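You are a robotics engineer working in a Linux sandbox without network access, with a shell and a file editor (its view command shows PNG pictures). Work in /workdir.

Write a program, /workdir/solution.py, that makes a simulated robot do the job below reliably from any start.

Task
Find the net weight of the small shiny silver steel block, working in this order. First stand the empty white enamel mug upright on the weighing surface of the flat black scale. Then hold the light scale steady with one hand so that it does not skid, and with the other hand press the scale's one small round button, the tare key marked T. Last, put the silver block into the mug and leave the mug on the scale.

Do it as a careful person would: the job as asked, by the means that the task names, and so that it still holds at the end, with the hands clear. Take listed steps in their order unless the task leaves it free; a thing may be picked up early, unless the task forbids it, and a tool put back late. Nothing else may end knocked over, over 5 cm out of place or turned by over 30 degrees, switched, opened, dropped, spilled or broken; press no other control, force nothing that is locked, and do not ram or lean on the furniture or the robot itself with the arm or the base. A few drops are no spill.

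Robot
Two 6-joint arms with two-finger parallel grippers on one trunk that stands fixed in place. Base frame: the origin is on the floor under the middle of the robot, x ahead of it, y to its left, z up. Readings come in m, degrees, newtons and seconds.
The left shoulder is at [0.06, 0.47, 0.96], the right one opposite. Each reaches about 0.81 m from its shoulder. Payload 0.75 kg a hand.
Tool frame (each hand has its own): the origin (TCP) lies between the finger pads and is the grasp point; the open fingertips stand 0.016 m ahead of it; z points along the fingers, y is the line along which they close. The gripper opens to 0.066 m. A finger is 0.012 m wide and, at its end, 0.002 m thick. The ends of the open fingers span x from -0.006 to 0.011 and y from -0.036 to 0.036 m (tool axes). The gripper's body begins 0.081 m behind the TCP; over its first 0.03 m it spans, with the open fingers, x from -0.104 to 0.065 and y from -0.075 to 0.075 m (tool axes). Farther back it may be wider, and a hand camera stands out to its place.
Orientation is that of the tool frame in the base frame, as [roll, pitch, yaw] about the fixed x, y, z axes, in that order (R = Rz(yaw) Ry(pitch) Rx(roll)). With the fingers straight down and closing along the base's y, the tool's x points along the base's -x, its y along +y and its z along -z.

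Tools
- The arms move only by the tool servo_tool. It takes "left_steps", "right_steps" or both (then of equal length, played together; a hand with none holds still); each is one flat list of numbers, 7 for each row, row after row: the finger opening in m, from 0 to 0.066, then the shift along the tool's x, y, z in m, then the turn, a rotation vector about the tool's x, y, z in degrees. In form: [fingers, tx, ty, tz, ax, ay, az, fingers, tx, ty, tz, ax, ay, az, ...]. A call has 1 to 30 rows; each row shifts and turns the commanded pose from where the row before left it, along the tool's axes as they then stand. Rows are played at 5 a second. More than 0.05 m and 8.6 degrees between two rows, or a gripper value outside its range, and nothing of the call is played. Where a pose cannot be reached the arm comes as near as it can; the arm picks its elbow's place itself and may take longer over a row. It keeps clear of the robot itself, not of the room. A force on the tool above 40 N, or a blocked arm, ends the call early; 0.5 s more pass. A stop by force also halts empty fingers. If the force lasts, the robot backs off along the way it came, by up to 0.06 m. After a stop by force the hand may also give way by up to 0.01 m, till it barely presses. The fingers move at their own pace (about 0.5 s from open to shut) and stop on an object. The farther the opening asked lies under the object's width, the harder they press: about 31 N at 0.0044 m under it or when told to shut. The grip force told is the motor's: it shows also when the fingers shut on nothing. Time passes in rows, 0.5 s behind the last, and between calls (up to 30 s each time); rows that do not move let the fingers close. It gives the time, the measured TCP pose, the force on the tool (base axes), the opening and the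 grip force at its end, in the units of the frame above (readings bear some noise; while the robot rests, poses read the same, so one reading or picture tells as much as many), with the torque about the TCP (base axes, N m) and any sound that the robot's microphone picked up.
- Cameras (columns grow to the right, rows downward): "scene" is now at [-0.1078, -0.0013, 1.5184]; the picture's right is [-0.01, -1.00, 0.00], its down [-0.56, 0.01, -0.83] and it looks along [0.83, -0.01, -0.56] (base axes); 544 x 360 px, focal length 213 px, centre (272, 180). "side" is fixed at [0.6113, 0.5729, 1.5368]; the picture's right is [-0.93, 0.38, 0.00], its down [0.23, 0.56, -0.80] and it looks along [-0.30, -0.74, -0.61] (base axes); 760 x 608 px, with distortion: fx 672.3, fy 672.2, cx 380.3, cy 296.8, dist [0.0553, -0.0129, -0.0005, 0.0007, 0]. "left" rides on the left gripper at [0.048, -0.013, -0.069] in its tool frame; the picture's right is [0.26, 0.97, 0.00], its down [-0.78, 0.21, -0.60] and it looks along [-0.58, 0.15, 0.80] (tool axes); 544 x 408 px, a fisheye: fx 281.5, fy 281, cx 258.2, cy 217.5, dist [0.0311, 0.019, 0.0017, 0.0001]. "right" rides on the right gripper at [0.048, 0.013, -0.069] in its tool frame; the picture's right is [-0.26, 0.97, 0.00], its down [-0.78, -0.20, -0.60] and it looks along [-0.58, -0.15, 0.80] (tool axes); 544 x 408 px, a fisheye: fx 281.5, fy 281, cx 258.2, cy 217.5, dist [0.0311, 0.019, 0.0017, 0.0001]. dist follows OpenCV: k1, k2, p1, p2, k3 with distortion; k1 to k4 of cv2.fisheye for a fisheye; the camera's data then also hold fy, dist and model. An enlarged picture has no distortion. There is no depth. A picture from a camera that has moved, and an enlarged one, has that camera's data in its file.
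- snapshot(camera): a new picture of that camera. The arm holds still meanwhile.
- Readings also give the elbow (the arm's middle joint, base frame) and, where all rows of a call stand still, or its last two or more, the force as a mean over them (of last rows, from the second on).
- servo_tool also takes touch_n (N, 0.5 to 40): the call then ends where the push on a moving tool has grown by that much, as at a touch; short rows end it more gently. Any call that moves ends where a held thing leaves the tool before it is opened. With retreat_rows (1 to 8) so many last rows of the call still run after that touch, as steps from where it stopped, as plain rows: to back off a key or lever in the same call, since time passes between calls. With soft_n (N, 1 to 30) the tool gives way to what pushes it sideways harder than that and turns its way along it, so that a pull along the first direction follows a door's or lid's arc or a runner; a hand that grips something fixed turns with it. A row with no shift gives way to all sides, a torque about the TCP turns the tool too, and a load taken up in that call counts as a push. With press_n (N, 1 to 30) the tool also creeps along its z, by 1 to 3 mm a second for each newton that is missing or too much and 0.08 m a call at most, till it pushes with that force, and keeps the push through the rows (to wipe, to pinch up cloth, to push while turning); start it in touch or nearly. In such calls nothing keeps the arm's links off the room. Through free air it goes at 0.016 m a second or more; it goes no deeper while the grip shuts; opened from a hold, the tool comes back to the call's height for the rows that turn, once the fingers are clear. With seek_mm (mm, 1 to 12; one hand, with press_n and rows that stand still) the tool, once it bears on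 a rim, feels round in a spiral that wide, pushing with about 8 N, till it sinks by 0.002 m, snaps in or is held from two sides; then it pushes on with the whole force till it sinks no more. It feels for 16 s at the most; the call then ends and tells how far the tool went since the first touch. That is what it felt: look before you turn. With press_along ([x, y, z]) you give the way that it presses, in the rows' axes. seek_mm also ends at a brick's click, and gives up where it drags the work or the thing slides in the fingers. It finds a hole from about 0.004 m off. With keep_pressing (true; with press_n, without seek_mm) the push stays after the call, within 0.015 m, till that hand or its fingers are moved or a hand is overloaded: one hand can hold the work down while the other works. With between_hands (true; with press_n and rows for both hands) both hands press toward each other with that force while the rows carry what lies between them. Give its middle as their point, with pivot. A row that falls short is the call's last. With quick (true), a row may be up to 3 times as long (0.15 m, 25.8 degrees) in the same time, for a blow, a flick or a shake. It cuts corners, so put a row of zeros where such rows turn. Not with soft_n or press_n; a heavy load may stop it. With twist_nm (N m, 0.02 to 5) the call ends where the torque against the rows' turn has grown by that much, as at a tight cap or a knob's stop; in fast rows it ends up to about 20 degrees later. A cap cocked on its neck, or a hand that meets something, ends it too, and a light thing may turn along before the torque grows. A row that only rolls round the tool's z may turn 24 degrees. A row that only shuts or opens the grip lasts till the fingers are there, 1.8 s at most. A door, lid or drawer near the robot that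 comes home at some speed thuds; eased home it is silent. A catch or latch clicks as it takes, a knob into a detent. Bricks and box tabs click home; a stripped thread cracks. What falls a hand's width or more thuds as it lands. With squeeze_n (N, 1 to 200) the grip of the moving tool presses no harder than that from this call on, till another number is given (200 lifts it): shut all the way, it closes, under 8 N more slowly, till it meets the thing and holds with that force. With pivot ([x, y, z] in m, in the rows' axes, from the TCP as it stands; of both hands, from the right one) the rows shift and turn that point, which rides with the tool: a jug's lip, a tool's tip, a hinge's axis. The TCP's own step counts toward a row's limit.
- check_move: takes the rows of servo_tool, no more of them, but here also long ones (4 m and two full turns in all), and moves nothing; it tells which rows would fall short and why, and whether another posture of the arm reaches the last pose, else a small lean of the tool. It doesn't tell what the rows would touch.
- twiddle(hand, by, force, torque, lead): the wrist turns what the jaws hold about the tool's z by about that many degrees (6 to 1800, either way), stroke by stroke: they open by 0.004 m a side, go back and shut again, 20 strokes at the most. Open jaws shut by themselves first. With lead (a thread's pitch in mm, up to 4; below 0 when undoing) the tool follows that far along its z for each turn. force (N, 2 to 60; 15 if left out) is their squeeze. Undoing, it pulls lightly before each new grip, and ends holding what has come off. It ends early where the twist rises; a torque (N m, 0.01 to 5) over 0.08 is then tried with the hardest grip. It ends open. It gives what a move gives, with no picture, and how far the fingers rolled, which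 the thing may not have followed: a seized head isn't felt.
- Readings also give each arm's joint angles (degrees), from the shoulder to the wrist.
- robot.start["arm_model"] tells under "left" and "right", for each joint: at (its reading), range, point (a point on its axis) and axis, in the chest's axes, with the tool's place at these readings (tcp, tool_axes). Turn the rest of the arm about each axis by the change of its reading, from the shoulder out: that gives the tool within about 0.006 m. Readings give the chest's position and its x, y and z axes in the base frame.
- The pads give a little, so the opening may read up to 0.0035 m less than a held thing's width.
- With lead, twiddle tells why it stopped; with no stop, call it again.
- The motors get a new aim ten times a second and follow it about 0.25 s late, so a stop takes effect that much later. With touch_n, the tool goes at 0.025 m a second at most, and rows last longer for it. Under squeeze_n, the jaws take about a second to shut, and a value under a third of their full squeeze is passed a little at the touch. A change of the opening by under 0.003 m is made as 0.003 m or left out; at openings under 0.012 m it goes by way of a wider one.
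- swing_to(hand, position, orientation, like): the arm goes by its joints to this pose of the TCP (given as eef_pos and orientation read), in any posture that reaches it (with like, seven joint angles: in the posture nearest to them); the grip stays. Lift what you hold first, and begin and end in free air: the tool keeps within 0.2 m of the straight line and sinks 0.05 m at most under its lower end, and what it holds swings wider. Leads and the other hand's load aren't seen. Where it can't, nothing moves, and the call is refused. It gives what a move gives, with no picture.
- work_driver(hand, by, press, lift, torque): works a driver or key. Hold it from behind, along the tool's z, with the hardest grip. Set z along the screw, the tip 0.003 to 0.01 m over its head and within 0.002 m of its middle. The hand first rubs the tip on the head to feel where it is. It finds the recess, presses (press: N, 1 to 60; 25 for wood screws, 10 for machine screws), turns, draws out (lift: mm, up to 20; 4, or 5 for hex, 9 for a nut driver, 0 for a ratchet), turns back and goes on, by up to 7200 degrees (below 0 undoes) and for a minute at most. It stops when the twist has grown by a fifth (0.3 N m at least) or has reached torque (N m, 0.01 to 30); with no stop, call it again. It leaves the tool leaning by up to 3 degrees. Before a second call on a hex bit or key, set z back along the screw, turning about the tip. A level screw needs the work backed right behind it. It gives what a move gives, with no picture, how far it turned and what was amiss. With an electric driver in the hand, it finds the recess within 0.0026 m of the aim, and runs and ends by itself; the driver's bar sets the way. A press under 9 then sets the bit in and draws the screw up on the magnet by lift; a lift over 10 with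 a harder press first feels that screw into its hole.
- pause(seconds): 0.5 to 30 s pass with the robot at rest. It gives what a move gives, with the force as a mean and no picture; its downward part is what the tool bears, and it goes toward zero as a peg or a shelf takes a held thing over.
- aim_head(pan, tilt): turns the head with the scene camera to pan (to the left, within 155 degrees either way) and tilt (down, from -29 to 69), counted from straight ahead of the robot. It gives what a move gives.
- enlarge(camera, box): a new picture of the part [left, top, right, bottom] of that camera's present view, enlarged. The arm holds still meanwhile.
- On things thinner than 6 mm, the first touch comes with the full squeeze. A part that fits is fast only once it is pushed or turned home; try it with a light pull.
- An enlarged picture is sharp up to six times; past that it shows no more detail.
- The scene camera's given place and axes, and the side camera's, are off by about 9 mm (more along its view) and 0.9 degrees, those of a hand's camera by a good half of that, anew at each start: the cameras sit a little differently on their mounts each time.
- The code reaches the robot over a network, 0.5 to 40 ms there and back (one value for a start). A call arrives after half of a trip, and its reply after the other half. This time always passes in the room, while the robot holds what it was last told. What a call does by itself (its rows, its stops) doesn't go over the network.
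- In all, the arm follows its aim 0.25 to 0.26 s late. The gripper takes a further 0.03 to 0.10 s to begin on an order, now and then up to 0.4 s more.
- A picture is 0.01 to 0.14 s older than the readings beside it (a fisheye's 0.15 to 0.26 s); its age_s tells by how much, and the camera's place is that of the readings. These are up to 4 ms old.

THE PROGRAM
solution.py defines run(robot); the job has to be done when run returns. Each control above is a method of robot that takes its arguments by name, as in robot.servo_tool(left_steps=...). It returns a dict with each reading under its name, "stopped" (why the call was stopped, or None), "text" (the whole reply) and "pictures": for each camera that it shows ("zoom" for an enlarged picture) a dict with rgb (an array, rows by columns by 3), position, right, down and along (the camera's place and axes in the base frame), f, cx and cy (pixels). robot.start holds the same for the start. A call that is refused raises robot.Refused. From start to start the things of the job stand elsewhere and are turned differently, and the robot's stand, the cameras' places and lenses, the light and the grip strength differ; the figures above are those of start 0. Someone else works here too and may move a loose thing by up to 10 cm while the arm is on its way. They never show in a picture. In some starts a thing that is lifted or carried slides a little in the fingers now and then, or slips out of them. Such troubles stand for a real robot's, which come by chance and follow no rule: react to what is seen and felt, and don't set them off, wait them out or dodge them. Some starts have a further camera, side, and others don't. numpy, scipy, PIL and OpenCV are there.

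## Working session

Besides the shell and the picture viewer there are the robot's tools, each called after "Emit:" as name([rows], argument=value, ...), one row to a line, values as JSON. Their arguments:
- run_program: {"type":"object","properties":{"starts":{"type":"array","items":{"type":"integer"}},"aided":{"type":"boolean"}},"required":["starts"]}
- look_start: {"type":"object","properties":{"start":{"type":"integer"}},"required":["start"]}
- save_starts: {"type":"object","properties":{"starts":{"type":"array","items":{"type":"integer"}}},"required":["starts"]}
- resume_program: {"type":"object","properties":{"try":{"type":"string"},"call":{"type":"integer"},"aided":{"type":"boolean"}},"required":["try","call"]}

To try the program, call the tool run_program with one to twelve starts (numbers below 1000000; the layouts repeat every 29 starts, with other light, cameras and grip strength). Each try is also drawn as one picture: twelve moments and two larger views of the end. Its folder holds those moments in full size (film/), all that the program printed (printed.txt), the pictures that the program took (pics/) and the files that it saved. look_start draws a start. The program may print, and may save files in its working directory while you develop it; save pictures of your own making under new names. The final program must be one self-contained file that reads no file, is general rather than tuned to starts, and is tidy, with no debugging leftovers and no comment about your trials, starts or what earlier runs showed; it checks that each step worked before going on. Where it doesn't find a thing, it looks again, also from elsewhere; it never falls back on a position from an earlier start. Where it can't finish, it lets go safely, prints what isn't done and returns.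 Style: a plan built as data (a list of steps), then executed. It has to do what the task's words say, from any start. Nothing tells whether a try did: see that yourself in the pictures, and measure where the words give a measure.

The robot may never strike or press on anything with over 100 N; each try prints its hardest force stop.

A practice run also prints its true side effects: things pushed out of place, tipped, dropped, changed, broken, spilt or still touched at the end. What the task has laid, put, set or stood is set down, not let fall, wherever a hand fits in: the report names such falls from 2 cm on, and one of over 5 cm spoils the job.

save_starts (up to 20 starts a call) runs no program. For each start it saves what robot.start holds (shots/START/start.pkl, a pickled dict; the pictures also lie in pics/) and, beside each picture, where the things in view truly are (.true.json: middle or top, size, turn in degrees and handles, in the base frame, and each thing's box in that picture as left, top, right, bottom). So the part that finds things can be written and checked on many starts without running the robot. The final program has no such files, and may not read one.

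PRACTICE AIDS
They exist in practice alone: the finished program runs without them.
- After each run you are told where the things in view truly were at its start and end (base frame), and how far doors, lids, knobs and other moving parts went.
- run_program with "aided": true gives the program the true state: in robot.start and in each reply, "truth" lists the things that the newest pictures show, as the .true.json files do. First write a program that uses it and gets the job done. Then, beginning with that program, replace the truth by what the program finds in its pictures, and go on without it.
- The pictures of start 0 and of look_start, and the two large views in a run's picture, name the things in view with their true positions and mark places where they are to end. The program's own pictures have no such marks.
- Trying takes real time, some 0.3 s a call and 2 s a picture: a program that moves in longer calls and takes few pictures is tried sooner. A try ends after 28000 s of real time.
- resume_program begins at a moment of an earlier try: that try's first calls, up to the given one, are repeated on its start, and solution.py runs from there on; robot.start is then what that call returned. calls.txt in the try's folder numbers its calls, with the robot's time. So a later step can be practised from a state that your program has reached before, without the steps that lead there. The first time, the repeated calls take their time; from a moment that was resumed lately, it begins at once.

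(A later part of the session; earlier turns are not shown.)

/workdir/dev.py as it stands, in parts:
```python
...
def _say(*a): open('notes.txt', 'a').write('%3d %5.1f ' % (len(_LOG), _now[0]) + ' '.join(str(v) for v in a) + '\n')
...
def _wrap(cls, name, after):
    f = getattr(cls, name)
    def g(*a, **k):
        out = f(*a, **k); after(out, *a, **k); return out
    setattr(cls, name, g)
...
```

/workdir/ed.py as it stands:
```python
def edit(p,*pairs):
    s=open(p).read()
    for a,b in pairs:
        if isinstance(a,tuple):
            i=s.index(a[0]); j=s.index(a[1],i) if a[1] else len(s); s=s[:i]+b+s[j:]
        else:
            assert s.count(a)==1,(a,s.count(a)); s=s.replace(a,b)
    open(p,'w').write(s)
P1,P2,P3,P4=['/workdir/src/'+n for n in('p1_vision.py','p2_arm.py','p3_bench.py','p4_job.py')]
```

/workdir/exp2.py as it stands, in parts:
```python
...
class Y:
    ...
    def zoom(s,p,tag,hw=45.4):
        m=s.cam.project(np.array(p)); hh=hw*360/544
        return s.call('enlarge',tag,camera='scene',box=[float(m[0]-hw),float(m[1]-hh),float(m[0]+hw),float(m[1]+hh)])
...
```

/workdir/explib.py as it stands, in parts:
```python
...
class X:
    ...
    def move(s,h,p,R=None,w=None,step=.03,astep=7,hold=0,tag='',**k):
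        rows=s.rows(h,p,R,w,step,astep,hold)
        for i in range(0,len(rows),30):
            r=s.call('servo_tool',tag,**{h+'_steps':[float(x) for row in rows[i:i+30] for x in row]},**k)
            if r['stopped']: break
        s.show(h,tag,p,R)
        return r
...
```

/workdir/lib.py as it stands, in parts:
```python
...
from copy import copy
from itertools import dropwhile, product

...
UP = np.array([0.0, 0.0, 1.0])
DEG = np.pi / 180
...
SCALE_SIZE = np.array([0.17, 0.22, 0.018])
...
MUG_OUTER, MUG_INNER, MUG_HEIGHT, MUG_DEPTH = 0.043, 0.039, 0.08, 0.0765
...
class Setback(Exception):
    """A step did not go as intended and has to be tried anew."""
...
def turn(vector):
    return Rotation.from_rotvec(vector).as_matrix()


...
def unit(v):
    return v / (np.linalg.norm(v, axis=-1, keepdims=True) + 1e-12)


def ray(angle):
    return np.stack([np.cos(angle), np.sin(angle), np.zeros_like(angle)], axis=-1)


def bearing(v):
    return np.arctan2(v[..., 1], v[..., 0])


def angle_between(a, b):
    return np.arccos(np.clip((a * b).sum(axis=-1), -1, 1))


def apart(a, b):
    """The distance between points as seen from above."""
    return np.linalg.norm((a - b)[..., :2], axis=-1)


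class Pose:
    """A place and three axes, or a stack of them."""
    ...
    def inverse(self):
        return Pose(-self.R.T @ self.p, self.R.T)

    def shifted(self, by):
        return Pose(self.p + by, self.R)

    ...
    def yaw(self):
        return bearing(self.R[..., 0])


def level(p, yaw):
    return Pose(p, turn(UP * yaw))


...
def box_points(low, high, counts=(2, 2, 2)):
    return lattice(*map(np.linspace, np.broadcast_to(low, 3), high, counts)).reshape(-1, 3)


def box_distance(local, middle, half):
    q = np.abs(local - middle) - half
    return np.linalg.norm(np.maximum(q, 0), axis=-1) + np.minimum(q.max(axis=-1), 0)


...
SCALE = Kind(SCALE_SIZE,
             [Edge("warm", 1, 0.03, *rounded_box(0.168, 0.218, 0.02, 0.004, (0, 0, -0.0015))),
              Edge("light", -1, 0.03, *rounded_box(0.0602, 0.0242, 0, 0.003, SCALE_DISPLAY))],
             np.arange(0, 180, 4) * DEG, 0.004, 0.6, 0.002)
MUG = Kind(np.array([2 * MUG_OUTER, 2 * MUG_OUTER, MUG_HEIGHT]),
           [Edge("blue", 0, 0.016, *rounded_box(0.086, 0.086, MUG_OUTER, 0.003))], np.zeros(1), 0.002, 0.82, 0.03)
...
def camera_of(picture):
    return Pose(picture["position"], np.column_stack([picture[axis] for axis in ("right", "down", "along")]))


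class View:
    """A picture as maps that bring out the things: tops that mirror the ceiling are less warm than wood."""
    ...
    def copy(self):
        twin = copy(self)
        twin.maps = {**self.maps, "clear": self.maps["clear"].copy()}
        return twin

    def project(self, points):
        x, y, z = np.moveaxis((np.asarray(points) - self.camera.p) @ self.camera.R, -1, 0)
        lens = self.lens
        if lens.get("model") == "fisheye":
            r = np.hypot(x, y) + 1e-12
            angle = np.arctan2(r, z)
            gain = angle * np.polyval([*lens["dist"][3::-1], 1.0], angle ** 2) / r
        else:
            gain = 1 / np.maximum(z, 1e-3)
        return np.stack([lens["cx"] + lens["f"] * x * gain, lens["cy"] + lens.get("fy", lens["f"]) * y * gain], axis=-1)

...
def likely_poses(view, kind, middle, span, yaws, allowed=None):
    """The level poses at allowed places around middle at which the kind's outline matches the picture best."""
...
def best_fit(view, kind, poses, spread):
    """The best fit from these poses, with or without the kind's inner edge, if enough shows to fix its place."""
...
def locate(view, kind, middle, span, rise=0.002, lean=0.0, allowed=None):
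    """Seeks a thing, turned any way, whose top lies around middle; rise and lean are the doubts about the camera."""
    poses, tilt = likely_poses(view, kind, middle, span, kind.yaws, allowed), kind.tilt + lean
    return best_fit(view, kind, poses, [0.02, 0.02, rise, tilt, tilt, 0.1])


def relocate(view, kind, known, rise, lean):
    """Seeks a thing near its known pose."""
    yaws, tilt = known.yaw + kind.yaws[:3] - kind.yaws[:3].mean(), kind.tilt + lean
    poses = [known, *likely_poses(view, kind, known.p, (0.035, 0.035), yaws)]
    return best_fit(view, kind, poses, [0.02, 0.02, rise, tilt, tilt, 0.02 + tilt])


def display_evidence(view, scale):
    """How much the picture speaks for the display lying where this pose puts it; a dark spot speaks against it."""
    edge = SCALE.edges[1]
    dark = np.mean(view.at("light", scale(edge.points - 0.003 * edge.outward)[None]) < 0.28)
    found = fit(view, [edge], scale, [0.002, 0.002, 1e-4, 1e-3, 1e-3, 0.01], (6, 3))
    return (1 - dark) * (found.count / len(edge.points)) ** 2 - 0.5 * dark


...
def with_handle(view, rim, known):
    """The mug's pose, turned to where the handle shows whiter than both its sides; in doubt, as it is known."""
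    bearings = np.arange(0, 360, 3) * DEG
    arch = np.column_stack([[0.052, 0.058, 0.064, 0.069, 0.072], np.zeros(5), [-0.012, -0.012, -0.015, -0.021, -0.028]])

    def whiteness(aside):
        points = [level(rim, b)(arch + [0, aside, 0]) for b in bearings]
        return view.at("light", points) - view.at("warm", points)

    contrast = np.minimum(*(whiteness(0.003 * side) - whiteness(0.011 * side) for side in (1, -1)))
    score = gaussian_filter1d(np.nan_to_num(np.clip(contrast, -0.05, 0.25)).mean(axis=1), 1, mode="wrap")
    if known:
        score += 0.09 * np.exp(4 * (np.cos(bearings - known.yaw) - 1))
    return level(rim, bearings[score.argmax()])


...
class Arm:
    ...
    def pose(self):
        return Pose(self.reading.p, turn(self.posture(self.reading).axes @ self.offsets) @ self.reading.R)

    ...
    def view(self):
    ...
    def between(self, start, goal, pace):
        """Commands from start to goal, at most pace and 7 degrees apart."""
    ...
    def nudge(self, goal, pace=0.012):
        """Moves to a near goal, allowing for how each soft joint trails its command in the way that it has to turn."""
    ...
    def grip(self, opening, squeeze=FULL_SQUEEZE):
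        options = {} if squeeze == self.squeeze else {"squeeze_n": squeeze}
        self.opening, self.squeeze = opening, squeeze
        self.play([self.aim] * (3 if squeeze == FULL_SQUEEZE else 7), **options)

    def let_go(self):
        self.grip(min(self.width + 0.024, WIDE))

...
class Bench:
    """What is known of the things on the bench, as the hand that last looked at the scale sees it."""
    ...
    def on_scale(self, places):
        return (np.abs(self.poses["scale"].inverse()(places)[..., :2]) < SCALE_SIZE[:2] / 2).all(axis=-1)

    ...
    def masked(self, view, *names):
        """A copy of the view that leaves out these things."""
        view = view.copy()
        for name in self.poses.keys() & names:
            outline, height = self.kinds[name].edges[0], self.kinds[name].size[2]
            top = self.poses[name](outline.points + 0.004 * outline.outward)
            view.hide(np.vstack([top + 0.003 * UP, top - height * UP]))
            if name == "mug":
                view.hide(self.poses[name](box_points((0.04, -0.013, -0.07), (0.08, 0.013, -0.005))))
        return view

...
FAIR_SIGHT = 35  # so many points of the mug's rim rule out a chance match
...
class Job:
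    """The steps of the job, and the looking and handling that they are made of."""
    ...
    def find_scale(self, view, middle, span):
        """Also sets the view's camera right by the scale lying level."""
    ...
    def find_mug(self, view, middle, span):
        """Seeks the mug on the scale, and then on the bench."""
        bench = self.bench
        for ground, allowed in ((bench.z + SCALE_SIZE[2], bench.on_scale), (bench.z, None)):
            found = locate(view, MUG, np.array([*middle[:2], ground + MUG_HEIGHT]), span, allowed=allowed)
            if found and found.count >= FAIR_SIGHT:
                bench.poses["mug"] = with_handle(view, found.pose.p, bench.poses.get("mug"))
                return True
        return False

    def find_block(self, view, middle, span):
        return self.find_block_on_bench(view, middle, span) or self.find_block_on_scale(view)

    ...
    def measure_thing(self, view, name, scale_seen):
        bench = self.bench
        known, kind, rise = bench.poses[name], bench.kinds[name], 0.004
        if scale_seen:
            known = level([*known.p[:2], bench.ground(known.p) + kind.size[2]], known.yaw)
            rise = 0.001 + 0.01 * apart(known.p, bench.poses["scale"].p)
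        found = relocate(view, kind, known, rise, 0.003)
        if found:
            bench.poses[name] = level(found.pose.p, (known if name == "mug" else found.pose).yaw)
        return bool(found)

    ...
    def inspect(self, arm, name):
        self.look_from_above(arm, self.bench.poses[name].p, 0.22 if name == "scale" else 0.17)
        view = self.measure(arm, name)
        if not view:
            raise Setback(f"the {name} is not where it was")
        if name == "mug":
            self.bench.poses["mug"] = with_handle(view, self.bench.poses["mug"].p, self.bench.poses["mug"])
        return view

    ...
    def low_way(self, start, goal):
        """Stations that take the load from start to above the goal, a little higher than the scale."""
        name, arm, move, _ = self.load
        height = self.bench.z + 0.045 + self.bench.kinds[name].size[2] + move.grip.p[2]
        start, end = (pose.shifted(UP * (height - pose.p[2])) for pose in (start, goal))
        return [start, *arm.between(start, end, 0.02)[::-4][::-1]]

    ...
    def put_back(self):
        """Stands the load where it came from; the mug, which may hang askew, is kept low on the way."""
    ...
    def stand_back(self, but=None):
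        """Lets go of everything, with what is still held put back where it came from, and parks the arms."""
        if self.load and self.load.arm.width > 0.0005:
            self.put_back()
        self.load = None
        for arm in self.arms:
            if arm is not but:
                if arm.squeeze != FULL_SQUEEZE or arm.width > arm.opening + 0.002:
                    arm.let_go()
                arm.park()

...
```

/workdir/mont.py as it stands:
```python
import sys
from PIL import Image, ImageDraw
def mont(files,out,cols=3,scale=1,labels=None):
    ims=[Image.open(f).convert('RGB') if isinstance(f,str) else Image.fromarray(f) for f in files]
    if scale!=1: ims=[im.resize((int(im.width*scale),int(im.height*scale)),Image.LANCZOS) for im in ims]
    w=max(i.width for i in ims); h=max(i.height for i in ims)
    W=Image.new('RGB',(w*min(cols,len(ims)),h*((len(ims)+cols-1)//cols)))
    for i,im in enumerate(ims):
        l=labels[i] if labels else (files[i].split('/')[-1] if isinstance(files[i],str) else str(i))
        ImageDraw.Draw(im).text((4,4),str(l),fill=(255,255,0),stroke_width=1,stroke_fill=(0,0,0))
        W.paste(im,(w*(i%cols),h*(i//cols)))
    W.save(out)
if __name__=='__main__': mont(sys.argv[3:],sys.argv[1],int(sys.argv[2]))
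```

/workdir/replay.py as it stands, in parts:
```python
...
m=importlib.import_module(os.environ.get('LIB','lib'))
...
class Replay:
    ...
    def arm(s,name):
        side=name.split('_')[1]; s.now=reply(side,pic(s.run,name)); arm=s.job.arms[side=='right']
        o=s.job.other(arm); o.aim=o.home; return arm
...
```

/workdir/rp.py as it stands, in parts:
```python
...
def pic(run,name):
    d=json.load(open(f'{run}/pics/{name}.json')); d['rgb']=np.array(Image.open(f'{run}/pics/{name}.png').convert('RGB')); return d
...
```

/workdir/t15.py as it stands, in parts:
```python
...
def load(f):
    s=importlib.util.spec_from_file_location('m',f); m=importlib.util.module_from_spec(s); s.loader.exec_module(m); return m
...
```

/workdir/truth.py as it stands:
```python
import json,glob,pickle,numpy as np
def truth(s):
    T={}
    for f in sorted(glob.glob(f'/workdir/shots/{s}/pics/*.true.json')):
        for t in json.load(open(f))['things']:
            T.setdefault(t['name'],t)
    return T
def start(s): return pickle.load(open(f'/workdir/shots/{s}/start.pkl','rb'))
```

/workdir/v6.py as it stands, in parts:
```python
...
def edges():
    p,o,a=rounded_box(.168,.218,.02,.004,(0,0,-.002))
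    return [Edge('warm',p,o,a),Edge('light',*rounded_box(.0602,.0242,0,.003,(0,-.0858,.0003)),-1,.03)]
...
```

View /tmp/m.png

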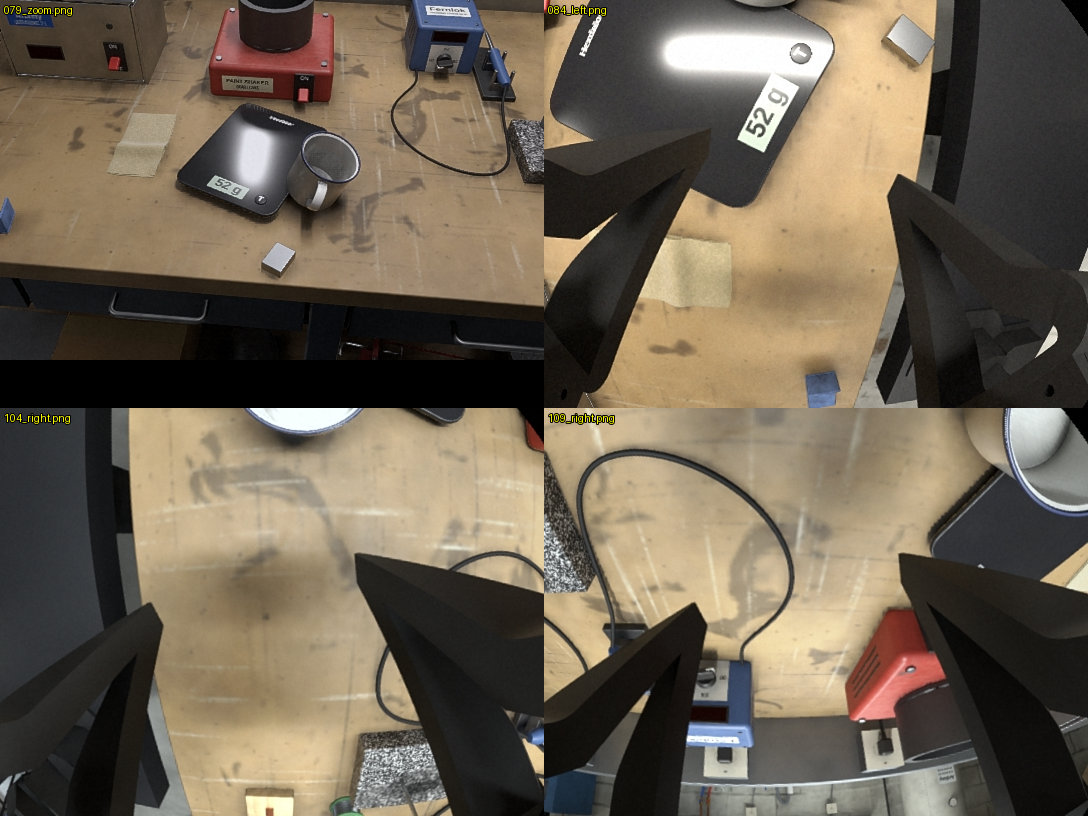

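```bash
cd /workdir && cp lib.py old/lib_044.py && cp -r src old/src_044 && python - <<'E'
from ed import *
edit(P1,
('''    def project(self, points):''',
'''    def in_frame(self, frame):
        """The same view, for points that are given in this frame."""
        twin = copy(self)
        twin.camera = frame.inverse() * self.camera
        return twin

    def project(self, points):'''),
('''    yaws, tilt = known.yaw + kind.yaws[:3] - kind.yaws[:3].mean(), kind.tilt + lean
    poses = [known, *likely_poses(view, kind, known.p, (0.035, 0.035), yaws)]
    return best_fit(view, kind, poses, [0.02, 0.02, rise, tilt, tilt, 0.02 + tilt])
''',
'''    yaws, tilt = kind.yaws[:3] - kind.yaws[:3].mean(), kind.tilt + lean
    offsets = [Pose(), *likely_poses(view.in_frame(known), kind, np.zeros(3), (0.035, 0.035), yaws)]
    return best_fit(view, kind, [known * offset for offset in offsets], [0.02, 0.02, rise, tilt, tilt, 0.02 + tilt])


def leaning_mugs(scale, tilt=17 * DEG):
    """Poses of the mug with one side of its foot on the scale's edge, as it may land when it slips."""
    outline, overhang = SCALE.edges[0], SCALE_SIZE[2] / np.sin(tilt) - MUG_OUTER
    for point, outward, along in zip(outline.points[::6], outline.outward[::6], outline.along[::6]):
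        yield scale * Pose(point, turn(along * tilt)) * Pose(overhang * outward + MUG_HEIGHT * UP)
'''))
E
./mk dev; cat rp.py | head -20; cat > t31.py <<'E'
import sys,glob,time,numpy as np,lib as m
from rp import pic
from replay import Replay
np.set_printoptions(precision=1,suppress=True,linewidth=170)
def tilt(P): return m.angle_between(P.R[:,2],m.UP)/m.DEG
def d(f): return f and '%.2f/%d t%.1f b%.0f %s'%(f.share,f.count,tilt(f.pose),m.bearing(f.pose.R[:,2])/m.DEG,f.pose.p*1e3)
run=sys.argv[1]
for n in sys.argv[2:]:
    j=Replay(run).job; p=pic(run,n); v=m.View(p,m.camera_of(p)); j.find_scale(v,m.WORK_MIDDLE,m.WORK_SPAN); b=j.bench
    print(n,'scale',b.poses['scale'].p*1e3)
    for g,al in ((.918,b.on_scale),(.9,None)):
        print('  level',d(m.locate(v,m.MUG,np.array([.48,.05,g+.08]),m.WORK_SPAN,allowed=al)))
    t=time.time()
    for P in m.leaning_mugs(b.poses['scale']):
        f=m.relocate(v,m.MUG,P,.003,.03)
        if f: print('  lean',P.p*1e3,d(f))
    print(time.time()-t)
E
python t31.py 044_start1055 079_zoom 114_zoom 006_zoom || python t31.py runs/044_start1055 079_zoom 114_zoom 006_zoom
```

```text
1631 lib.py
# replay survey on saved zooms: rp.py RUN n1 n2 ...
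import sys,json,numpy as np,cv2
from PIL import Image
import lib; from lib import *
from mont import mont
np.set_printoptions(precision=1,suppress=True,linewidth=170)
def pic(run,name):
    d=json.load(open(f'{run}/pics/{name}.json')); d['rgb']=np.array(Image.open(f'{run}/pics/{name}.png').convert('RGB')); return d
if __name__=='__main__':
    run=sys.argv[1]; job=Job.__new__(Job); job.bench=Bench(); job.looks=[]; ims=[]; lab=[]
    for n in sys.argv[2:]:
        p=pic(run,'%03d_zoom'%int(n)); v=View(p,camera_of(p))
        ok=job.find_scale(v,WORK_MIDDLE,WORK_SPAN); m=job.find_mug(v,WORK_MIDDLE,WORK_SPAN); b=job.bench
        S,M=b.poses['scale'],b.poses['mug']
        print(n,ok,m,'scale',S.p*1e3,'%.0f'%(S.yaw/DEG),'ev %.2f'%b.end_evidence,'mug',M.p*1e3,'off',(S.inverse()(M.p)-SCALE_PAN)*1e3,job.mug_stands())
        im=p['rgb'].copy()
        for P,K,c in((S,SCALE,(0,255,0)),(M,MUG,(255,0,255))):
            for u in v.project(P(np.vstack([e.points for e in K.edges]))): cv2.circle(im,(int(u[0]),int(u[1])),0,c,-1)
        u=v.project(S.p).astype(int); ims.append(cv2.resize(im[max(u[1]-70,0):u[1]+50,max(u[0]-80,0):u[0]+80],None,fx=2,fy=2)); lab.append(n)
    mont(ims,'/tmp/b.png',4,1,lab)
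079_zoom scale [504.8  83.4 918. ]
  level None
  level None
  lean [407.4 -11.6 987.6] 1.00/88 t19.6 b-108 [437.1 -29.2 987.9]
  lean [429.3 -20.7 987.6] 1.00/88 t19.6 b-108 [435.7 -29.1 989.2]
  lean [451.2 -29.9 987.6] 1.00/88 t19.6 b-108 [436.1 -29.1 988.9]
  lean [473.1 -39.  987.6] 1.00/88 t19.6 b-108 [436.7 -29.2 988.2]
0.9272849559783936
114_zoom scale [504.8  83.4 918. ]
  level None
  level None
  lean [407.5 -11.6 987.6] 1.00/88 t19.6 b-108 [437.1 -29.2 987.8]
  lean [429.4 -20.7 987.6] 1.00/88 t19.6 b-108 [435.8 -29.1 989.1]
  lean [451.3 -29.8 987.6] 1.00/88 t19.6 b-108 [436.2 -29.1 988.7]
  lean [473.2 -39.  987.6] 1.00/88 t19.6 b-108 [436.8 -29.2 988.1]
0.9323351383209229
006_zoom scale [505.7  83.6 918. ]
  level None
  level 1.00/88 t1.4 b17 [ 437.4 -188.9  979.7]
0.9325518608093262Traceback (most recent call last):
  File "/workdir/t31.py", line 9, in <module>
    j=Replay(run).job; p=pic(run,n); v=m.View(p,m.camera_of(p)); j.find_scale(v,m.WORK_MIDDLE,m.WORK_SPAN); b=j.bench
      ~~~~~~^^^^^
  File "/workdir/replay.py", line 15, in __init__
    s.run=run; a,b=(reply(x,pic(run,'000_'+x)) for x in m.SHOULDERS); s.start={**a,**b,'pictures':{**a['pictures'],**b['pictures']}}
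               ^^^
  File "/workdir/replay.py", line 15, in <genexpr>
    s.run=run; a,b=(reply(x,pic(run,'000_'+x)) for x in m.SHOULDERS); s.start={**a,**b,'pictures':{**a['pictures'],**b['pictures']}}
                            ~~~^^^^^^^^^^^^^^
  File "/workdir/rp.py", line 8, in pic
    d=json.load(open(f'{run}/pics/{name}.json')); d['rgb']=np.array(Image.open(f'{run}/pics/{name}.png').convert('RGB')); return d
                ~~~~^^^^^^^^^^^^^^^^^^^^^^^^^^^
FileNotFoundError: [Errno 2] No such file or directory: '044_start1055/pics/000_left.json'
```

```bash
cd /workdir && cat > t32.py <<'E'
import sys,glob,time,numpy as np,lib as m
from rp import pic
np.set_printoptions(precision=1,suppress=True,linewidth=170)
def tilt(P): return m.angle_between(P.R[:,2],m.UP)/m.DEG
def d(f): return f and '%.2f/%d t%.1f b%.0f %s'%(f.share,f.count,tilt(f.pose),m.bearing(f.pose.R[:,2])/m.DEG,f.pose.p*1e3)
T=[]
for run in sorted(glob.glob('runs/04[14]_*')+glob.glob('runs/038_*')):
    for fn in sorted(glob.glob(run+'/pics/*zoom.png')):
        n=fn.split('/')[-1][:-4]; p=pic(run,n)
        if p['f']>800: continue
        j=m.Job.__new__(m.Job); j.bench=b=m.Bench(); v=m.View(p,m.camera_of(p))
        if not j.find_scale(v,m.WORK_MIDDLE,m.WORK_SPAN): continue
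        for g,al in ((.918,b.on_scale),(.9,None)):
            f=m.locate(v,m.MUG,np.array([.48,.05,g+.08]),m.WORK_SPAN,allowed=al)
            if f and f.count>=35:
                T.append(tilt(f.pose))
                if T[-1]>4.5: print(run,n,int(p['f']),d(f))
                break
print(len(T),np.percentile(T,[50,90,99,100]))
E
OMP_NUM_THREADS=1 timeout 560 python t32.py
```

```text
241 [0.9 1.8 2.3 2.5]
```

```bash
cd /workdir && python - <<'E'
from ed import *
edit(P1,
("from itertools import dropwhile, product", "from itertools import chain, dropwhile, product"),
('''        return bearing(self.R[..., 0])
''','''        return bearing(self.R[..., 0])

    @property
    def leans(self):
        return angle_between(self.R[:, 2], UP) > 9 * DEG
'''),
(("def leaning_mugs(", "def display_evidence("),
'''def leaning_mugs(near, bench_z):
    """Poses around a place in which the mug has one side of its foot on something low, as it may after a slip."""
    shifts = sorted(box_points([-0.1, -0.1, 0], [0.1, 0.1, 0], (5, 5, 1)), key=np.linalg.norm)
    for shift, axis in product(shifts, ray(np.arange(0, 360, 45) * DEG)):
        yield Pose(shift + [*near[:2], bench_z + MUG_HEIGHT + 0.008], turn(17 * DEG * axis))


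'''),
('''        points = [level(rim, b)(arch + [0, aside, 0]) for b in bearings]
''','''        points = [pose(arch + [0, aside, 0]) for pose in poses]
'''),
('''    bearings = np.arange(0, 360, 3) * DEG
''','''    poses = [rim * level((0, 0, 0), yaw) for yaw in np.arange(0, 360, 3) * DEG]
'''),
('''        score += 0.09 * np.exp(4 * (np.cos(bearings - known.yaw) - 1))
    return level(rim, bearings[score.argmax()])
''','''        score += 0.09 * np.exp(4 * (np.cos([pose.yaw - known.yaw for pose in poses]) - 1))
    return poses[score.argmax()]
'''))
edit(P3,
("np.vstack([top + 0.003 * UP, top - height * UP])", "np.vstack([top + 0.003 * UP, top - height * self.poses[name].R[:, 2]])"))
edit(P4,
(('''        """Seeks the mug on the scale, and then on the bench."""''', "    def find_block(self"),
'''        """Seeks the mug on the scale, then on the bench, and then leaning near where it last was."""
        bench, known = self.bench, self.bench.poses.get("mug")
        upright = (locate(view, MUG, np.array([*middle[:2], ground + MUG_HEIGHT]), span, allowed=allowed)
                   for ground, allowed in ((bench.z + SCALE_SIZE[2], bench.on_scale), (bench.z, None)))
        leaning = (relocate(view, MUG, pose, 0.005, 0.03) for pose in (leaning_mugs(known.p, bench.z) if known else ()))
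        for found in chain(upright, leaning):
            if found and found.count >= FAIR_SIGHT:
                bench.poses["mug"] = with_handle(view, found.pose if found.pose.leans else Pose(found.pose.p), known)
                return True
        return False

'''),
("        if scale_seen:\n            known = level(", "        if scale_seen and not known.leans:\n            known = level("),
('''level(found.pose.p, (known if name == "mug" else found.pose).yaw)''',
 '''Pose(found.pose.p, known.R) if name == "mug" else level(found.pose.p, found.pose.yaw)'''),
('''with_handle(view, self.bench.poses["mug"].p, self.bench.poses["mug"])''','''with_handle(view, self.bench.poses["mug"], self.bench.poses["mug"])'''),
('''        height = self.bench.z + 0.045 + self.bench.kinds[name].size[2] + move.grip.p[2]
        start, end = (pose.shifted(UP * (height - pose.p[2])) for pose in (start, goal))
''','''        height = self.bench.z + 0.045 + self.bench.kinds[name].size[2]
        start, end = (pose.shifted(UP * (height - pose(move.grip.inverse().p)[2])) for pose in (start, goal))
'''),
('''        if self.load and self.load.arm.width > 0.0005:
            self.put_back()
        self.load = None
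''','''        if self.load and self.load.arm.width > 0.0005:
            self.put_back()
        elif self.load and self.load.name == "mug":
            self.bench.poses["mug"] = self.load.arm.pose * self.load.move.grip.inverse()
        self.load = None
'''))
E
./mk dev; awk 'length>120' lib.py; cat > t31.py <<'E'
import sys,glob,time,numpy as np,lib as m
from rp import pic
from replay import Replay
np.set_printoptions(precision=1,suppress=True,linewidth=170)
def tilt(P): return m.angle_between(P.R[:,2],m.UP)/m.DEG
def d(P): return 't%.1f b%.0f yaw %.0f %s'%(tilt(P),m.bearing(P.R[:,2])/m.DEG,P.yaw/m.DEG,P.p*1e3)
run='runs/044_start1055'; rng=np.random.default_rng(0)
for k in range(14):
    j=Replay(run).job; p=pic(run,'079_zoom'); v=m.View(p,m.camera_of(p)); j.find_scale(v,m.WORK_MIDDLE,m.WORK_SPAN); b=j.bench
    off=rng.uniform(-.1,.1,3)*[1,1,0]; b.poses['mug']=m.level([.436,-.029,1]+off,2.9)
    t=time.time(); ok=j.find_mug(v,m.WORK_MIDDLE,m.WORK_SPAN); print(off*1e3,ok,d(b.poses['mug']),'%.1f s'%(time.time()-t))
E
python t31.py
```

```text
1639 lib.py
[ 27.4 -46.   -0. ] True t19.0 b-111 yaw 174 [439.9 -29.5 985.3] 0.3 s
[-96.7  62.7   0. ] True t16.4 b-104 yaw 174 [439.3 -29.5 985.3] 2.0 s
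[21.3 45.9  0. ] True t19.4 b-107 yaw 174 [437.5 -29.2 987.4] 0.1 s
[87.  63.2 -0. ] True t18.9 b-105 yaw 172 [435.7 -29.1 989.6] 1.4 s
[ 71.5 -93.3   0. ] True t18.8 b-103 yaw 174 [429.5 -28.7 994.9] 1.7 s
[-64.9  72.6   0. ] True t19.5 b-106 yaw 172 [433.4 -28.9 991.3] 1.9 s
[-40.1 -15.5  -0. ] True t19.6 b-106 yaw 172 [431.8 -28.8 992.8] 0.1 s
[-75.1  34.1   0. ] True t19.0 b-107 yaw 174 [439.1 -29.4 985.8] 1.1 s
[ 23.1 -23.3   0. ] True t19.4 b-106 yaw 172 [434.5 -29.  990.3] 0.1 s
[96.2 37.1  0. ] True t19.0 b-108 yaw 174 [439.8 -29.5 985.1] 0.4 s
[ 37.7 -22.2  -0. ] True t19.6 b-105 yaw 172 [431.2 -28.8 993.4] 0.1 s
[44.3  5.1 -0. ] True t19.4 b-107 yaw 172 [434.8 -29.1 990. ] 0.1 s
[-2.8 77.9  0. ] True t19.5 b-106 yaw 172 [433.7 -29.  991.1] 0.6 s
[-28.4  14.3  -0. ] True t19.5 b-106 yaw 172 [433.1 -28.9 991.6] 0.1 s
```

```bash
cd /workdir && cat > drop.py <<'E'


# dev: let the mug fall over the scale's edge (or the block) once
_deliver = Job.deliver; _dropped = []
def _drop(j):
    name, arm, move, origin = j.load
    b = j.bench; S = b.poses['scale']; goal = S * move.goal
    if name != 'mug' or _dropped or not b.on_scale((goal * move.grip.inverse()).p): return _deliver(j)
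    _dropped.append(1); rng = np.random.default_rng(int(abs(origin.p[0]) * 1e6)); e = rng.uniform(.008, .035)
    way = j.low_way(origin, goal); fine = arm.between(way[0], way[-1], .003)
    mid = lambda P: (P * move.grip.inverse()).p
    at = next(P for P in fine if box_distance(S.inverse()(mid(P)) * [1, 1, 0], 0, SCALE_SIZE / 2) < e)
    if MODE == 'block' and 'block' in b.poses:
        B = b.poses['block'].p; at = min(fine, key=lambda P: apart(mid(P), B)); d = (B - mid(at)) * [1, 1, 0]
        at = at.shifted(d - unit(d) * rng.uniform(.03, .045))
    for P in [way[0], *arm.between(way[0], at, .02)[::-4][::-1], at]: arm.nudge(P, pace=.02)
    arm.let_go(); b.poses['mug'] = arm.pose * move.grip.inverse(); j.load = None
    o = _T.get('enamel mug'); _say('DROP', '%.3f' % e, o)
    raise Setback('dev drop')
Job.deliver = _drop
MODE = 'edge'
_wrap(Job, 'survey', lambda o, j: _say('READ mug tilt %.1f' % (angle_between(j.bench.poses['mug'].R[:, 2], UP) / DEG), j.bench.poses['mug'].p * 1e3))
_tare = Job.tare
def _stop(j): j.stand_back(); raise KeyboardInterrupt
Job.tare = _stop
_run2 = run
def run(robot):
    try: _run2(robot)
    except KeyboardInterrupt: print('dev: stop before tare')
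E
./mk dev drop.py
```

```text
1639 lib.py
```

Emit:
run_program(starts=[1055,1050,1051,1053,1057,1059], aided=true)

```text
start 1055: the program ran to its end; ended at 284 s after 205 calls; force stops 0; side effects: none; picture: runs/045_start1055/film.png
truly, at the start (base frame, m): enamel mug middle [0.441, -0.176, 0.94], turned 83.0 degrees; parts scale pan top [0.527, 0.071, 0.918], turned -113.0 degrees; parts scale middle [0.51, 0.078, 0.909], turned -113.0 degrees; hydraulic shop press middle [-2.18, -0.57, 0.765], turned 90.0 degrees; parts scale tare button middle [0.409, 0.06, 0.919], slid to -0.0 (shut 0.0, open 0.002); steel spacer block middle [0.314, 0.027, 0.907], turned 153.0 degrees; dial gauge plunger middle [0.55, -0.39, 1.054], slid to -0.0 (shut 0.0, open 0.03); finishing rag middle [0.533, 0.264, 0.902], its own corners [[0.613, 0.228, 0.901], [0.609, 0.228, 0.903], [0.46, 0.231, 0.901], [0.457, 0.234, 0.901]], 55% lying open; powder coated bracket middle [0.34, 0.45, 0.917], turned 100.0 degrees; tinned lug on a board middle [0.4, -0.47, 0.911], turned -90.0 degrees
truly, at the end (base frame, m): enamel mug middle [0.518, 0.078, 0.958], turned 115.0 degrees; parts scale pan top [0.527, 0.071, 0.918], turned -113.0 degrees; parts scale middle [0.51, 0.078, 0.909], turned -113.0 degrees; hydraulic shop press middle [-2.18, -0.57, 0.765], turned 90.0 degrees; parts scale tare button middle [0.41, 0.06, 0.919], slid to -0.0 (shut 0.0, open 0.002); steel spacer block middle [0.533, 0.053, 0.942], turned -48.0 degrees; powder coated bracket middle [0.34, 0.45, 0.917], turned 100.0 degrees; tinned lug on a board middle [0.4, -0.47, 0.911], turned -90.0 degrees; gummed carburetor middle [0.42, 0.55, 0.926], turned 105.0 degrees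; dial gauge plunger middle [0.55, -0.39, 1.054], slid to -0.0 (shut 0.0, open 0.03); wire splice with sleeve middle [0.4, -0.65, 0.907], turned 100.0 degrees; solder spool middle [0.5, -0.503, 0.914], turned -90.0 degrees; dial gauge stand middle [0.563, -0.39, 0.995], turned -90.0 degrees; finishing rag middle [0.533, 0.264, 0.902], its own corners [[0.613, 0.228, 0.901], [0.609, 0.228, 0.903], [0.46, 0.231, 0.901], [0.457, 0.234, 0.901]], 55% lying open; rusty coat hook middle [0.4, 0.8, 0.919], turned 110.0 degrees
truly, parts that move: parts scale tare button slides from 0 (shut) to 2 (open) mm: -0 at the start, -0 to 1.6 on the way, -0 at the end; dial gauge plunger slides from 0 (shut) to 30 (open) mm: -0 at the start, -0 to -0 on the way, -0 at the end; paint shaker switch turns from 0 (shut) to 50 (open) degrees: -0 at the start, -0 to -0 on the way, -0 at the end; paint shaker cradle turns from -40 (shut) to 40 (open) degrees: -40 at the start, -40 to -40 on the way, -40 at the end; tape drawer slides from 0 (shut) to 328 (open) mm: 0 at the start, 0 to 0 on the way, 0 at the end; screwdriver drawer slides from 0 (shut) to 328 (open) mm: -0 at the start, -0 to -0 on the way, -0 at the end; soldering station dial turns from 0 (shut) to 200 (open) degrees: 0 at the start, 0 to 0 on the way, 0 at the end; ultrasonic cleaner switch turns from 0 (shut) to 50 (open) degrees: -0 at the start, -0 to -0 on the way, -0 at the end
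Trying to stand the mug on the scale: dev drop
Done; the display shows a net weight of 140 g.

start 1050: the program ran to its end; ended at 262 s after 190 calls; force stops 0; side effects: none; picture: runs/045_start1050/film.png
truly, at the start (base frame, m): enamel mug middle [0.42, 0.021, 0.94], turned 148.0 degrees; parts scale pan top [0.534, 0.258, 0.918], turned -2.0 degrees; parts scale middle [0.533, 0.24, 0.909], turned -2.0 degrees; hydraulic shop press middle [-2.18, -0.37, 0.765], turned 90.0 degrees; parts scale tare button middle [0.586, 0.152, 0.919], slid to -0.0 (shut 0.0, open 0.002); steel spacer block middle [0.303, 0.291, 0.907], turned 59.0 degrees; wire splice with sleeve middle [0.4, -0.45, 0.907], turned 100.0 degrees; tapper spindle middle [0.46, -0.71, 1.06], slid to 0.0 (shut 0.0, open 0.012); tinned lug on a board middle [0.4, -0.27, 0.911], turned -90.0 degrees; tapper crank middle [0.46, -0.769, 1.151], turned to 0.0 degrees (shut 0.0, open 4320.0); solder spool middle [0.5, -0.303, 0.914], turned -90.0 degrees; dial gauge plunger middle [0.55, -0.19, 1.054], slid to -0.0 (shut 0.0, open 0.03); marker drawer middle [0.476, -0.548, 0.765], slid to 0.0 (shut 0.0, open 0.328); dial gauge stand middle [0.563, -0.19, 0.995], turned -90.0 degrees; finishing rag middle [0.533, 0.464, 0.902], its own corners [[0.613, 0.428, 0.901], [0.609, 0.428, 0.903], [0.46, 0.431, 0.901], [0.457, 0.434, 0.901]], 55% lying open; paint shaker switch middle [0.654, 0.21, 0.929], turned to -0.0 degrees (shut 0.0, open 50.0)
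truly, at the end (base frame, m): enamel mug middle [0.516, 0.277, 0.958], turned 171.0 degrees; parts scale pan top [0.534, 0.258, 0.918], turned -2.0 degrees; parts scale middle [0.533, 0.24, 0.909], turned -2.0 degrees; hydraulic shop press middle [-2.18, -0.37, 0.765], turned 90.0 degrees; parts scale tare button middle [0.586, 0.152, 0.919], slid to -0.0 (shut 0.0, open 0.002); steel spacer block middle [0.543, 0.276, 0.929], turned 161.0 degrees; wire splice with sleeve middle [0.4, -0.45, 0.907], turned 100.0 degrees; powder coated bracket middle [0.34, 0.65, 0.917], turned 100.0 degrees; tapper spindle middle [0.46, -0.71, 1.06], slid to 0.0 (shut 0.0, open 0.012); tinned lug on a board middle [0.4, -0.27, 0.911], turned -90.0 degrees; tapper crank middle [0.46, -0.769, 1.151], turned to 0.0 degrees (shut 0.0, open 4320.0); finishing rag middle [0.533, 0.464, 0.902], its own corners [[0.613, 0.428, 0.901], [0.609, 0.428, 0.903], [0.46, 0.431, 0.901], [0.457, 0.434, 0.901]], 55% lying open; gummed carburetor middle [0.42, 0.75, 0.926], turned 105.0 degrees; solder spool middle [0.5, -0.303, 0.914], turned -90.0 degrees; dial gauge plunger middle [0.55, -0.19, 1.054], slid to -0.0 (shut 0.0, open 0.03)
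truly, parts that move: parts scale tare button slides from 0 (shut) to 2 (open) mm: -0 at the start, -0 to 2 on the way, -0 at the end; tapper spindle slides from 0 (shut) to 12 (open) mm: 0 at the start, 0 to 0 on the way, 0 at the end; tapper crank turns from 0 (shut) to 4320 (open) degrees: 0 at the start, 0 to 0 on the way, 0 at the end; dial gauge plunger slides from 0 (shut) to 30 (open) mm: -0 at the start, -0 to -0 on the way, -0 at the end; marker drawer slides from 0 (shut) to 328 (open) mm: 0 at the start, 0 to 0 on the way, 0 at the end; paint shaker switch turns from 0 (shut) to 50 (open) degrees: -0 at the start, -0 to -0 on the way, -0 at the end; paint shaker cradle turns from -40 (shut) to 40 (open) degrees: -40 at the start, -40 to -40 on the way, -40 at the end; tape drawer slides from 0 (shut) to 328 (open) mm: 0 at the start, 0 to 0 on the way, 0 at the end
Trying to stand the mug on the scale: dev drop
Done; the display shows a net weight of 140 g.

start 1051: the program ran to its end; ended at 344 s after 242 calls; force stops 0; side effects: none; picture: runs/045_start1051/film.png
truly, at the start (base frame, m): enamel mug middle [0.434, -0.121, 0.94], turned 57.0 degrees; parts scale pan top [0.428, 0.19, 0.918], turned 76.0 degrees; parts scale middle [0.445, 0.186, 0.909], turned 76.0 degrees; parts scale tare button middle [0.542, 0.219, 0.919], slid to -0.0 (shut 0.0, open 0.002); steel spacer block middle [0.368, 0.021, 0.907], turned -51.0 degrees; wire splice with sleeve middle [0.4, -0.55, 0.907], turned 100.0 degrees; tinned lug on a board middle [0.4, -0.37, 0.911], turned -90.0 degrees; dial gauge plunger middle [0.55, -0.29, 1.054], slid to -0.0 (shut 0.0, open 0.03); solder spool middle [0.5, -0.403, 0.914], turned -90.0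 degrees; dial gauge stand middle [0.563, -0.29, 0.995], turned -90.0 degrees; finishing rag middle [0.533, 0.364, 0.902], its own corners [[0.613, 0.328, 0.901], [0.609, 0.328, 0.903], [0.46, 0.331, 0.901], [0.457, 0.334, 0.901]], 55% lying open; tapper crank middle [0.46, -0.869, 1.151], turned to 0.0 degrees (shut 0.0, open 4320.0); paint shaker switch middle [0.654, 0.11, 0.929], turned to -0.0 degrees (shut 0.0, open 50.0)
truly, at the end (base frame, m): enamel mug middle [0.411, 0.17, 0.958], turned -113.0 degrees; parts scale pan top [0.428, 0.19, 0.918], turned 76.0 degrees; parts scale middle [0.445, 0.186, 0.909], turned 76.0 degrees; hydraulic shop press middle [-2.18, -0.47, 0.765], turned 90.0 degrees; parts scale tare button middle [0.542, 0.219, 0.919], slid to -0.0 (shut 0.0, open 0.002); steel spacer block middle [0.414, 0.18, 0.929], turned 51.0 degrees; powder coated bracket middle [0.34, 0.55, 0.917], turned 100.0 degrees; wire splice with sleeve middle [0.4, -0.55, 0.907], turned 100.0 degrees; tinned lug on a board middle [0.4, -0.37, 0.911], turned -90.0 degrees; gummed carburetor middle [0.42, 0.65, 0.926], turned 105.0 degrees; solder spool middle [0.5, -0.403, 0.914], turned -90.0 degrees; dial gauge plunger middle [0.55, -0.29, 1.054], slid to -0.0 (shut 0.0, open 0.03); finishing rag middle [0.533, 0.364, 0.902], its own corners [[0.613, 0.328, 0.901], [0.609, 0.328, 0.903], [0.46, 0.331, 0.901], [0.457, 0.334, 0.901]], 55% lying open; dial gauge stand middle [0.563, -0.29, 0.995], turned -90.0 degrees
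truly, parts that move: parts scale tare button slides from 0 (shut) to 2 (open) mm: -0 at the start, -0 to 1.2 on the way, -0 at the end; dial gauge plunger slides from 0 (shut) to 30 (open) mm: -0 at the start, -0 to -0 on the way, -0 at the end; tapper crank turns from 0 (shut) to 4320 (open) degrees: 0 at the start, 0 to 0 on the way, 0 at the end; paint shaker switch turns from 0 (shut) to 50 (open) degrees: -0 at the start, -0 to -0 on the way, -0 at the end; tape drawer slides from 0 (shut) to 328 (open) mm: 0 at the start, 0 to 0 on the way, 0 at the end; screwdriver drawer slides from 0 (shut) to 328 (open) mm: -0 at the start, -0 to -0 on the way, -0 at the end; paint shaker cradle turns from -40 (shut) to 40 (open) degrees: -40 at the start, -40 to -40 on the way, -40 at the end; soldering station dial turns from 0 (shut) to 200 (open) degrees: 0 at the start, 0 to 0 on the way, 0 at the end
Trying to stand the mug on the scale: the mug is not where it was
Trying to stand the mug on the scale: dev drop
Done; the display shows a net weight of 140 g.

start 1053: the program ran to its end; ended at 330 s after 230 calls; force stops 0; side effects: none; picture: runs/045_start1053/film.png
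truly, at the start (base frame, m): enamel mug middle [0.505, -0.089, 0.94], turned 74.0 degrees; parts scale pan top [0.575, 0.107, 0.918], turned 97.0 degrees; parts scale middle [0.593, 0.109, 0.909], turned 97.0 degrees; hydraulic shop press middle [-2.08, -0.47, 0.765], turned 90.0 degrees; parts scale tare button middle [0.672, 0.174, 0.919], slid to -0.0 (shut 0.0, open 0.002); steel spacer block middle [0.425, 0.223, 0.907], turned -9.0 degrees; wire splice with sleeve middle [0.5, -0.55, 0.907], turned 100.0 degrees; tinned lug on a board middle [0.5, -0.37, 0.911], turned -90.0 degrees; solder spool middle [0.6, -0.403, 0.914], turned -90.0 degrees; dial gauge plunger middle [0.65, -0.29, 1.054], slid to -0.0 (shut 0.0, open 0.03); tapper spindle middle [0.56, -0.81, 1.06], slid to 0.0 (shut 0.0, open 0.012)
truly, at the end (base frame, m): enamel mug middle [0.558, 0.103, 0.958], turned 167.0 degrees; parts scale pan top [0.576, 0.108, 0.918], turned 97.0 degrees; parts scale middle [0.594, 0.11, 0.909], turned 97.0 degrees; hydraulic shop press middle [-2.08, -0.47, 0.765], turned 90.0 degrees; parts scale tare button middle [0.673, 0.175, 0.919], slid to -0.0 (shut 0.0, open 0.002); steel spacer block middle [0.587, 0.088, 0.943], turned -39.0 degrees; powder coated bracket middle [0.44, 0.55, 0.917], turned 100.0 degrees; wire splice with sleeve middle [0.5, -0.55, 0.907], turned 100.0 degrees; tinned lug on a board middle [0.5, -0.37, 0.911], turned -90.0 degrees; gummed carburetor middle [0.52, 0.65, 0.926], turned 105.0 degrees; solder spool middle [0.6, -0.403, 0.914], turned -90.0 degrees
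truly, parts that move: parts scale tare button slides from 0 (shut) to 2 (open) mm: -0 at the start, -0 to 2 on the way, -0 at the end; dial gauge plunger slides from 0 (shut) to 30 (open) mm: -0 at the start, -0 to -0 on the way, -0 at the end; tapper spindle slides from 0 (shut) to 12 (open) mm: 0 at the start, 0 to 0 on the way, 0 at the end; paint shaker switch turns from 0 (shut) to 50 (open) degrees: -0 at the start, -0 to -0 on the way, -0 at the end; screwdriver drawer slides from 0 (shut) to 328 (open) mm: -0 at the start, -0 to -0 on the way, -0 at the end; soldering station dial turns from 0 (shut) to 200 (open) degrees: 0 at the start, 0 to 0 on the way, 0 at the end; tape drawer slides from 0 (shut) to 328 (open) mm: 0 at the start, 0 to 0 on the way, 0 at the end; paint shaker cradle turns from -40 (shut) to 40 (open) degrees: -40 at the start, -40 to -40 on the way, -40 at the end
Trying to stand the mug on the scale: dev drop
Trying to put the block into the mug: the block is not where it was
Done; the display shows a net weight of 140 g.

start 1057: the program ran to its end; ended at 342 s after 259 calls; force stops 0; side effects: none; picture: runs/045_start1057/film.png
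truly, at the start (base frame, m): enamel mug middle [0.43, -0.133, 0.94], turned -178.0 degrees; parts scale pan top [0.359, 0.103, 0.918], turned 90.0 degrees; parts scale middle [0.377, 0.103, 0.909], turned 90.0 degrees; parts scale tare button middle [0.463, 0.158, 0.919], slid to -0.0 (shut 0.0, open 0.002); steel spacer block middle [0.314, -0.052, 0.907], turned 19.0 degrees; finishing rag middle [0.533, 0.264, 0.902], its own corners [[0.613, 0.228, 0.901], [0.609, 0.228, 0.903], [0.46, 0.231, 0.901], [0.457, 0.234, 0.901]], 55% lying open; dial gauge plunger middle [0.55, -0.39, 1.054], slid to -0.0 (shut 0.0, open 0.03); powder coated bracket middle [0.34, 0.45, 0.917], turned 100.0 degrees
truly, at the end (base frame, m): enamel mug middle [0.33, 0.087, 0.958], turned -173.0 degrees; parts scale pan top [0.359, 0.103, 0.918], turned 90.0 degrees; parts scale middle [0.377, 0.103, 0.909], turned 90.0 degrees; parts scale tare button middle [0.463, 0.158, 0.919], slid to -0.0 (shut 0.0, open 0.002); steel spacer block middle [0.347, 0.087, 0.929], turned 40.0 degrees; powder coated bracket middle [0.34, 0.45, 0.917], turned 100.0 degrees; tinned lug on a board middle [0.4, -0.47, 0.911], turned -90.0 degrees; gummed carburetor middle [0.42, 0.55, 0.926], turned 105.0 degrees; dial gauge plunger middle [0.55, -0.39, 1.054], slid to -0.0 (shut 0.0, open 0.03); wire splice with sleeve middle [0.4, -0.65, 0.907], turned 100.0 degrees; solder spool middle [0.5, -0.503, 0.914], turned -90.0 degrees; dial gauge stand middle [0.563, -0.39, 0.995], turned -90.0 degrees; finishing rag middle [0.533, 0.264, 0.902], its own corners [[0.613, 0.228, 0.901], [0.609, 0.228, 0.903], [0.46, 0.231, 0.901], [0.457, 0.234, 0.901]], 55% lying open; rusty coat hook middle [0.4, 0.8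, 0.919], turned 110.0 degrees
truly, parts that move: parts scale tare button slides from 0 (shut) to 2 (open) mm: -0 at the start, -0 to 1.7 on the way, -0 at the end; dial gauge plunger slides from 0 (shut) to 30 (open) mm: -0 at the start, -0 to -0 on the way, -0 at the end; paint shaker switch turns from 0 (shut) to 50 (open) degrees: -0 at the start, -0 to -0 on the way, -0 at the end; tape drawer slides from 0 (shut) to 328 (open) mm: 0 at the start, 0 to 0 on the way, 0 at the end; screwdriver drawer slides from 0 (shut) to 328 (open) mm: -0 at the start, -0 to -0 on the way, -0 at the end; soldering station dial turns from 0 (shut) to 200 (open) degrees: 0 at the start, 0 to 0 on the way, 0 at the end; paint shaker cradle turns from -40 (shut) to 40 (open) degrees: -40 at the start, -40 to -40 on the way, -40 at the end; ultrasonic cleaner switch turns from 0 (shut) to 50 (open) degrees: -0 at the start, -0 to -0 on the way, -0 at the end
Trying to stand the mug on the scale: dev drop
Trying to hold the scale and press its tare key: the mug has been moved
Done; the display shows a net weight of 140 g.

start 1059: the program ran to its end; ended at 258 s after 191 calls; force stops 0; side effects: none; picture: runs/045_start1059/film.png
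truly, at the start (base frame, m): enamel mug middle [0.51, -0.097, 0.94], turned 64.0 degrees; parts scale pan top [0.531, 0.194, 0.918], turned -56.0 degrees; parts scale middle [0.516, 0.184, 0.909], turned -56.0 degrees; parts scale tare button middle [0.476, 0.09, 0.919], slid to -0.0 (shut 0.0, open 0.002); steel spacer block middle [0.474, 0.013, 0.907], turned 140.0 degrees; tinned lug on a board middle [0.5, -0.37, 0.911], turned -90.0 degrees; dial gauge plunger middle [0.65, -0.29, 1.054], slid to -0.0 (shut 0.0, open 0.03)
truly, at the end (base frame, m): enamel mug middle [0.541, 0.198, 0.958], turned -3.0 degrees; parts scale pan top [0.531, 0.194, 0.918], turned -56.0 degrees; parts scale middle [0.516, 0.184, 0.909], turned -56.0 degrees; parts scale tare button middle [0.476, 0.09, 0.919], slid to -0.0 (shut 0.0, open 0.002); steel spacer block middle [0.533, 0.194, 0.929], turned 151.0 degrees; powder coated bracket middle [0.44, 0.55, 0.917], turned 100.0 degrees; wire splice with sleeve middle [0.5, -0.55, 0.907], turned 100.0 degrees; tinned lug on a board middle [0.5, -0.37, 0.911], turned -90.0 degrees; gummed carburetor middle [0.52, 0.65, 0.926], turned 105.0 degrees; solder spool middle [0.6, -0.403, 0.914], turned -90.0 degrees
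truly, parts that move: parts scale tare button slides from 0 (shut) to 2 (open) mm: -0 at the start, -0 to 1.1 on the way, -0 at the end; dial gauge plunger slides from 0 (shut) to 30 (open) mm: -0 at the start, -0 to -0 on the way, -0 at the end; paint shaker switch turns from 0 (shut) to 50 (open) degrees: -0 at the start, -0 to -0 on the way, -0 at the end; screwdriver drawer slides from 0 (shut) to 328 (open) mm: 0 at the start, 0 to 0 on the way, 0 at the end; soldering station dial turns from 0 (shut) to 200 (open) degrees: 0 at the start, 0 to 0 on the way, 0 at the end; tape drawer slides from 0 (shut) to 328 (open) mm: 0 at the start, 0 to 0 on the way, 0 at the end; ultrasonic cleaner switch turns from 0 (shut) to 50 (open) degrees: -0 at the start, -0 to -0 on the way, -0 at the end; paint shaker cradle turns from -40 (shut) to 40 (open) degrees: -40 at the start, -40 to -40 on the way, -40 at the end
Trying to stand the mug on the scale: dev drop
Done; the display shows a net weight of 140 g.
```

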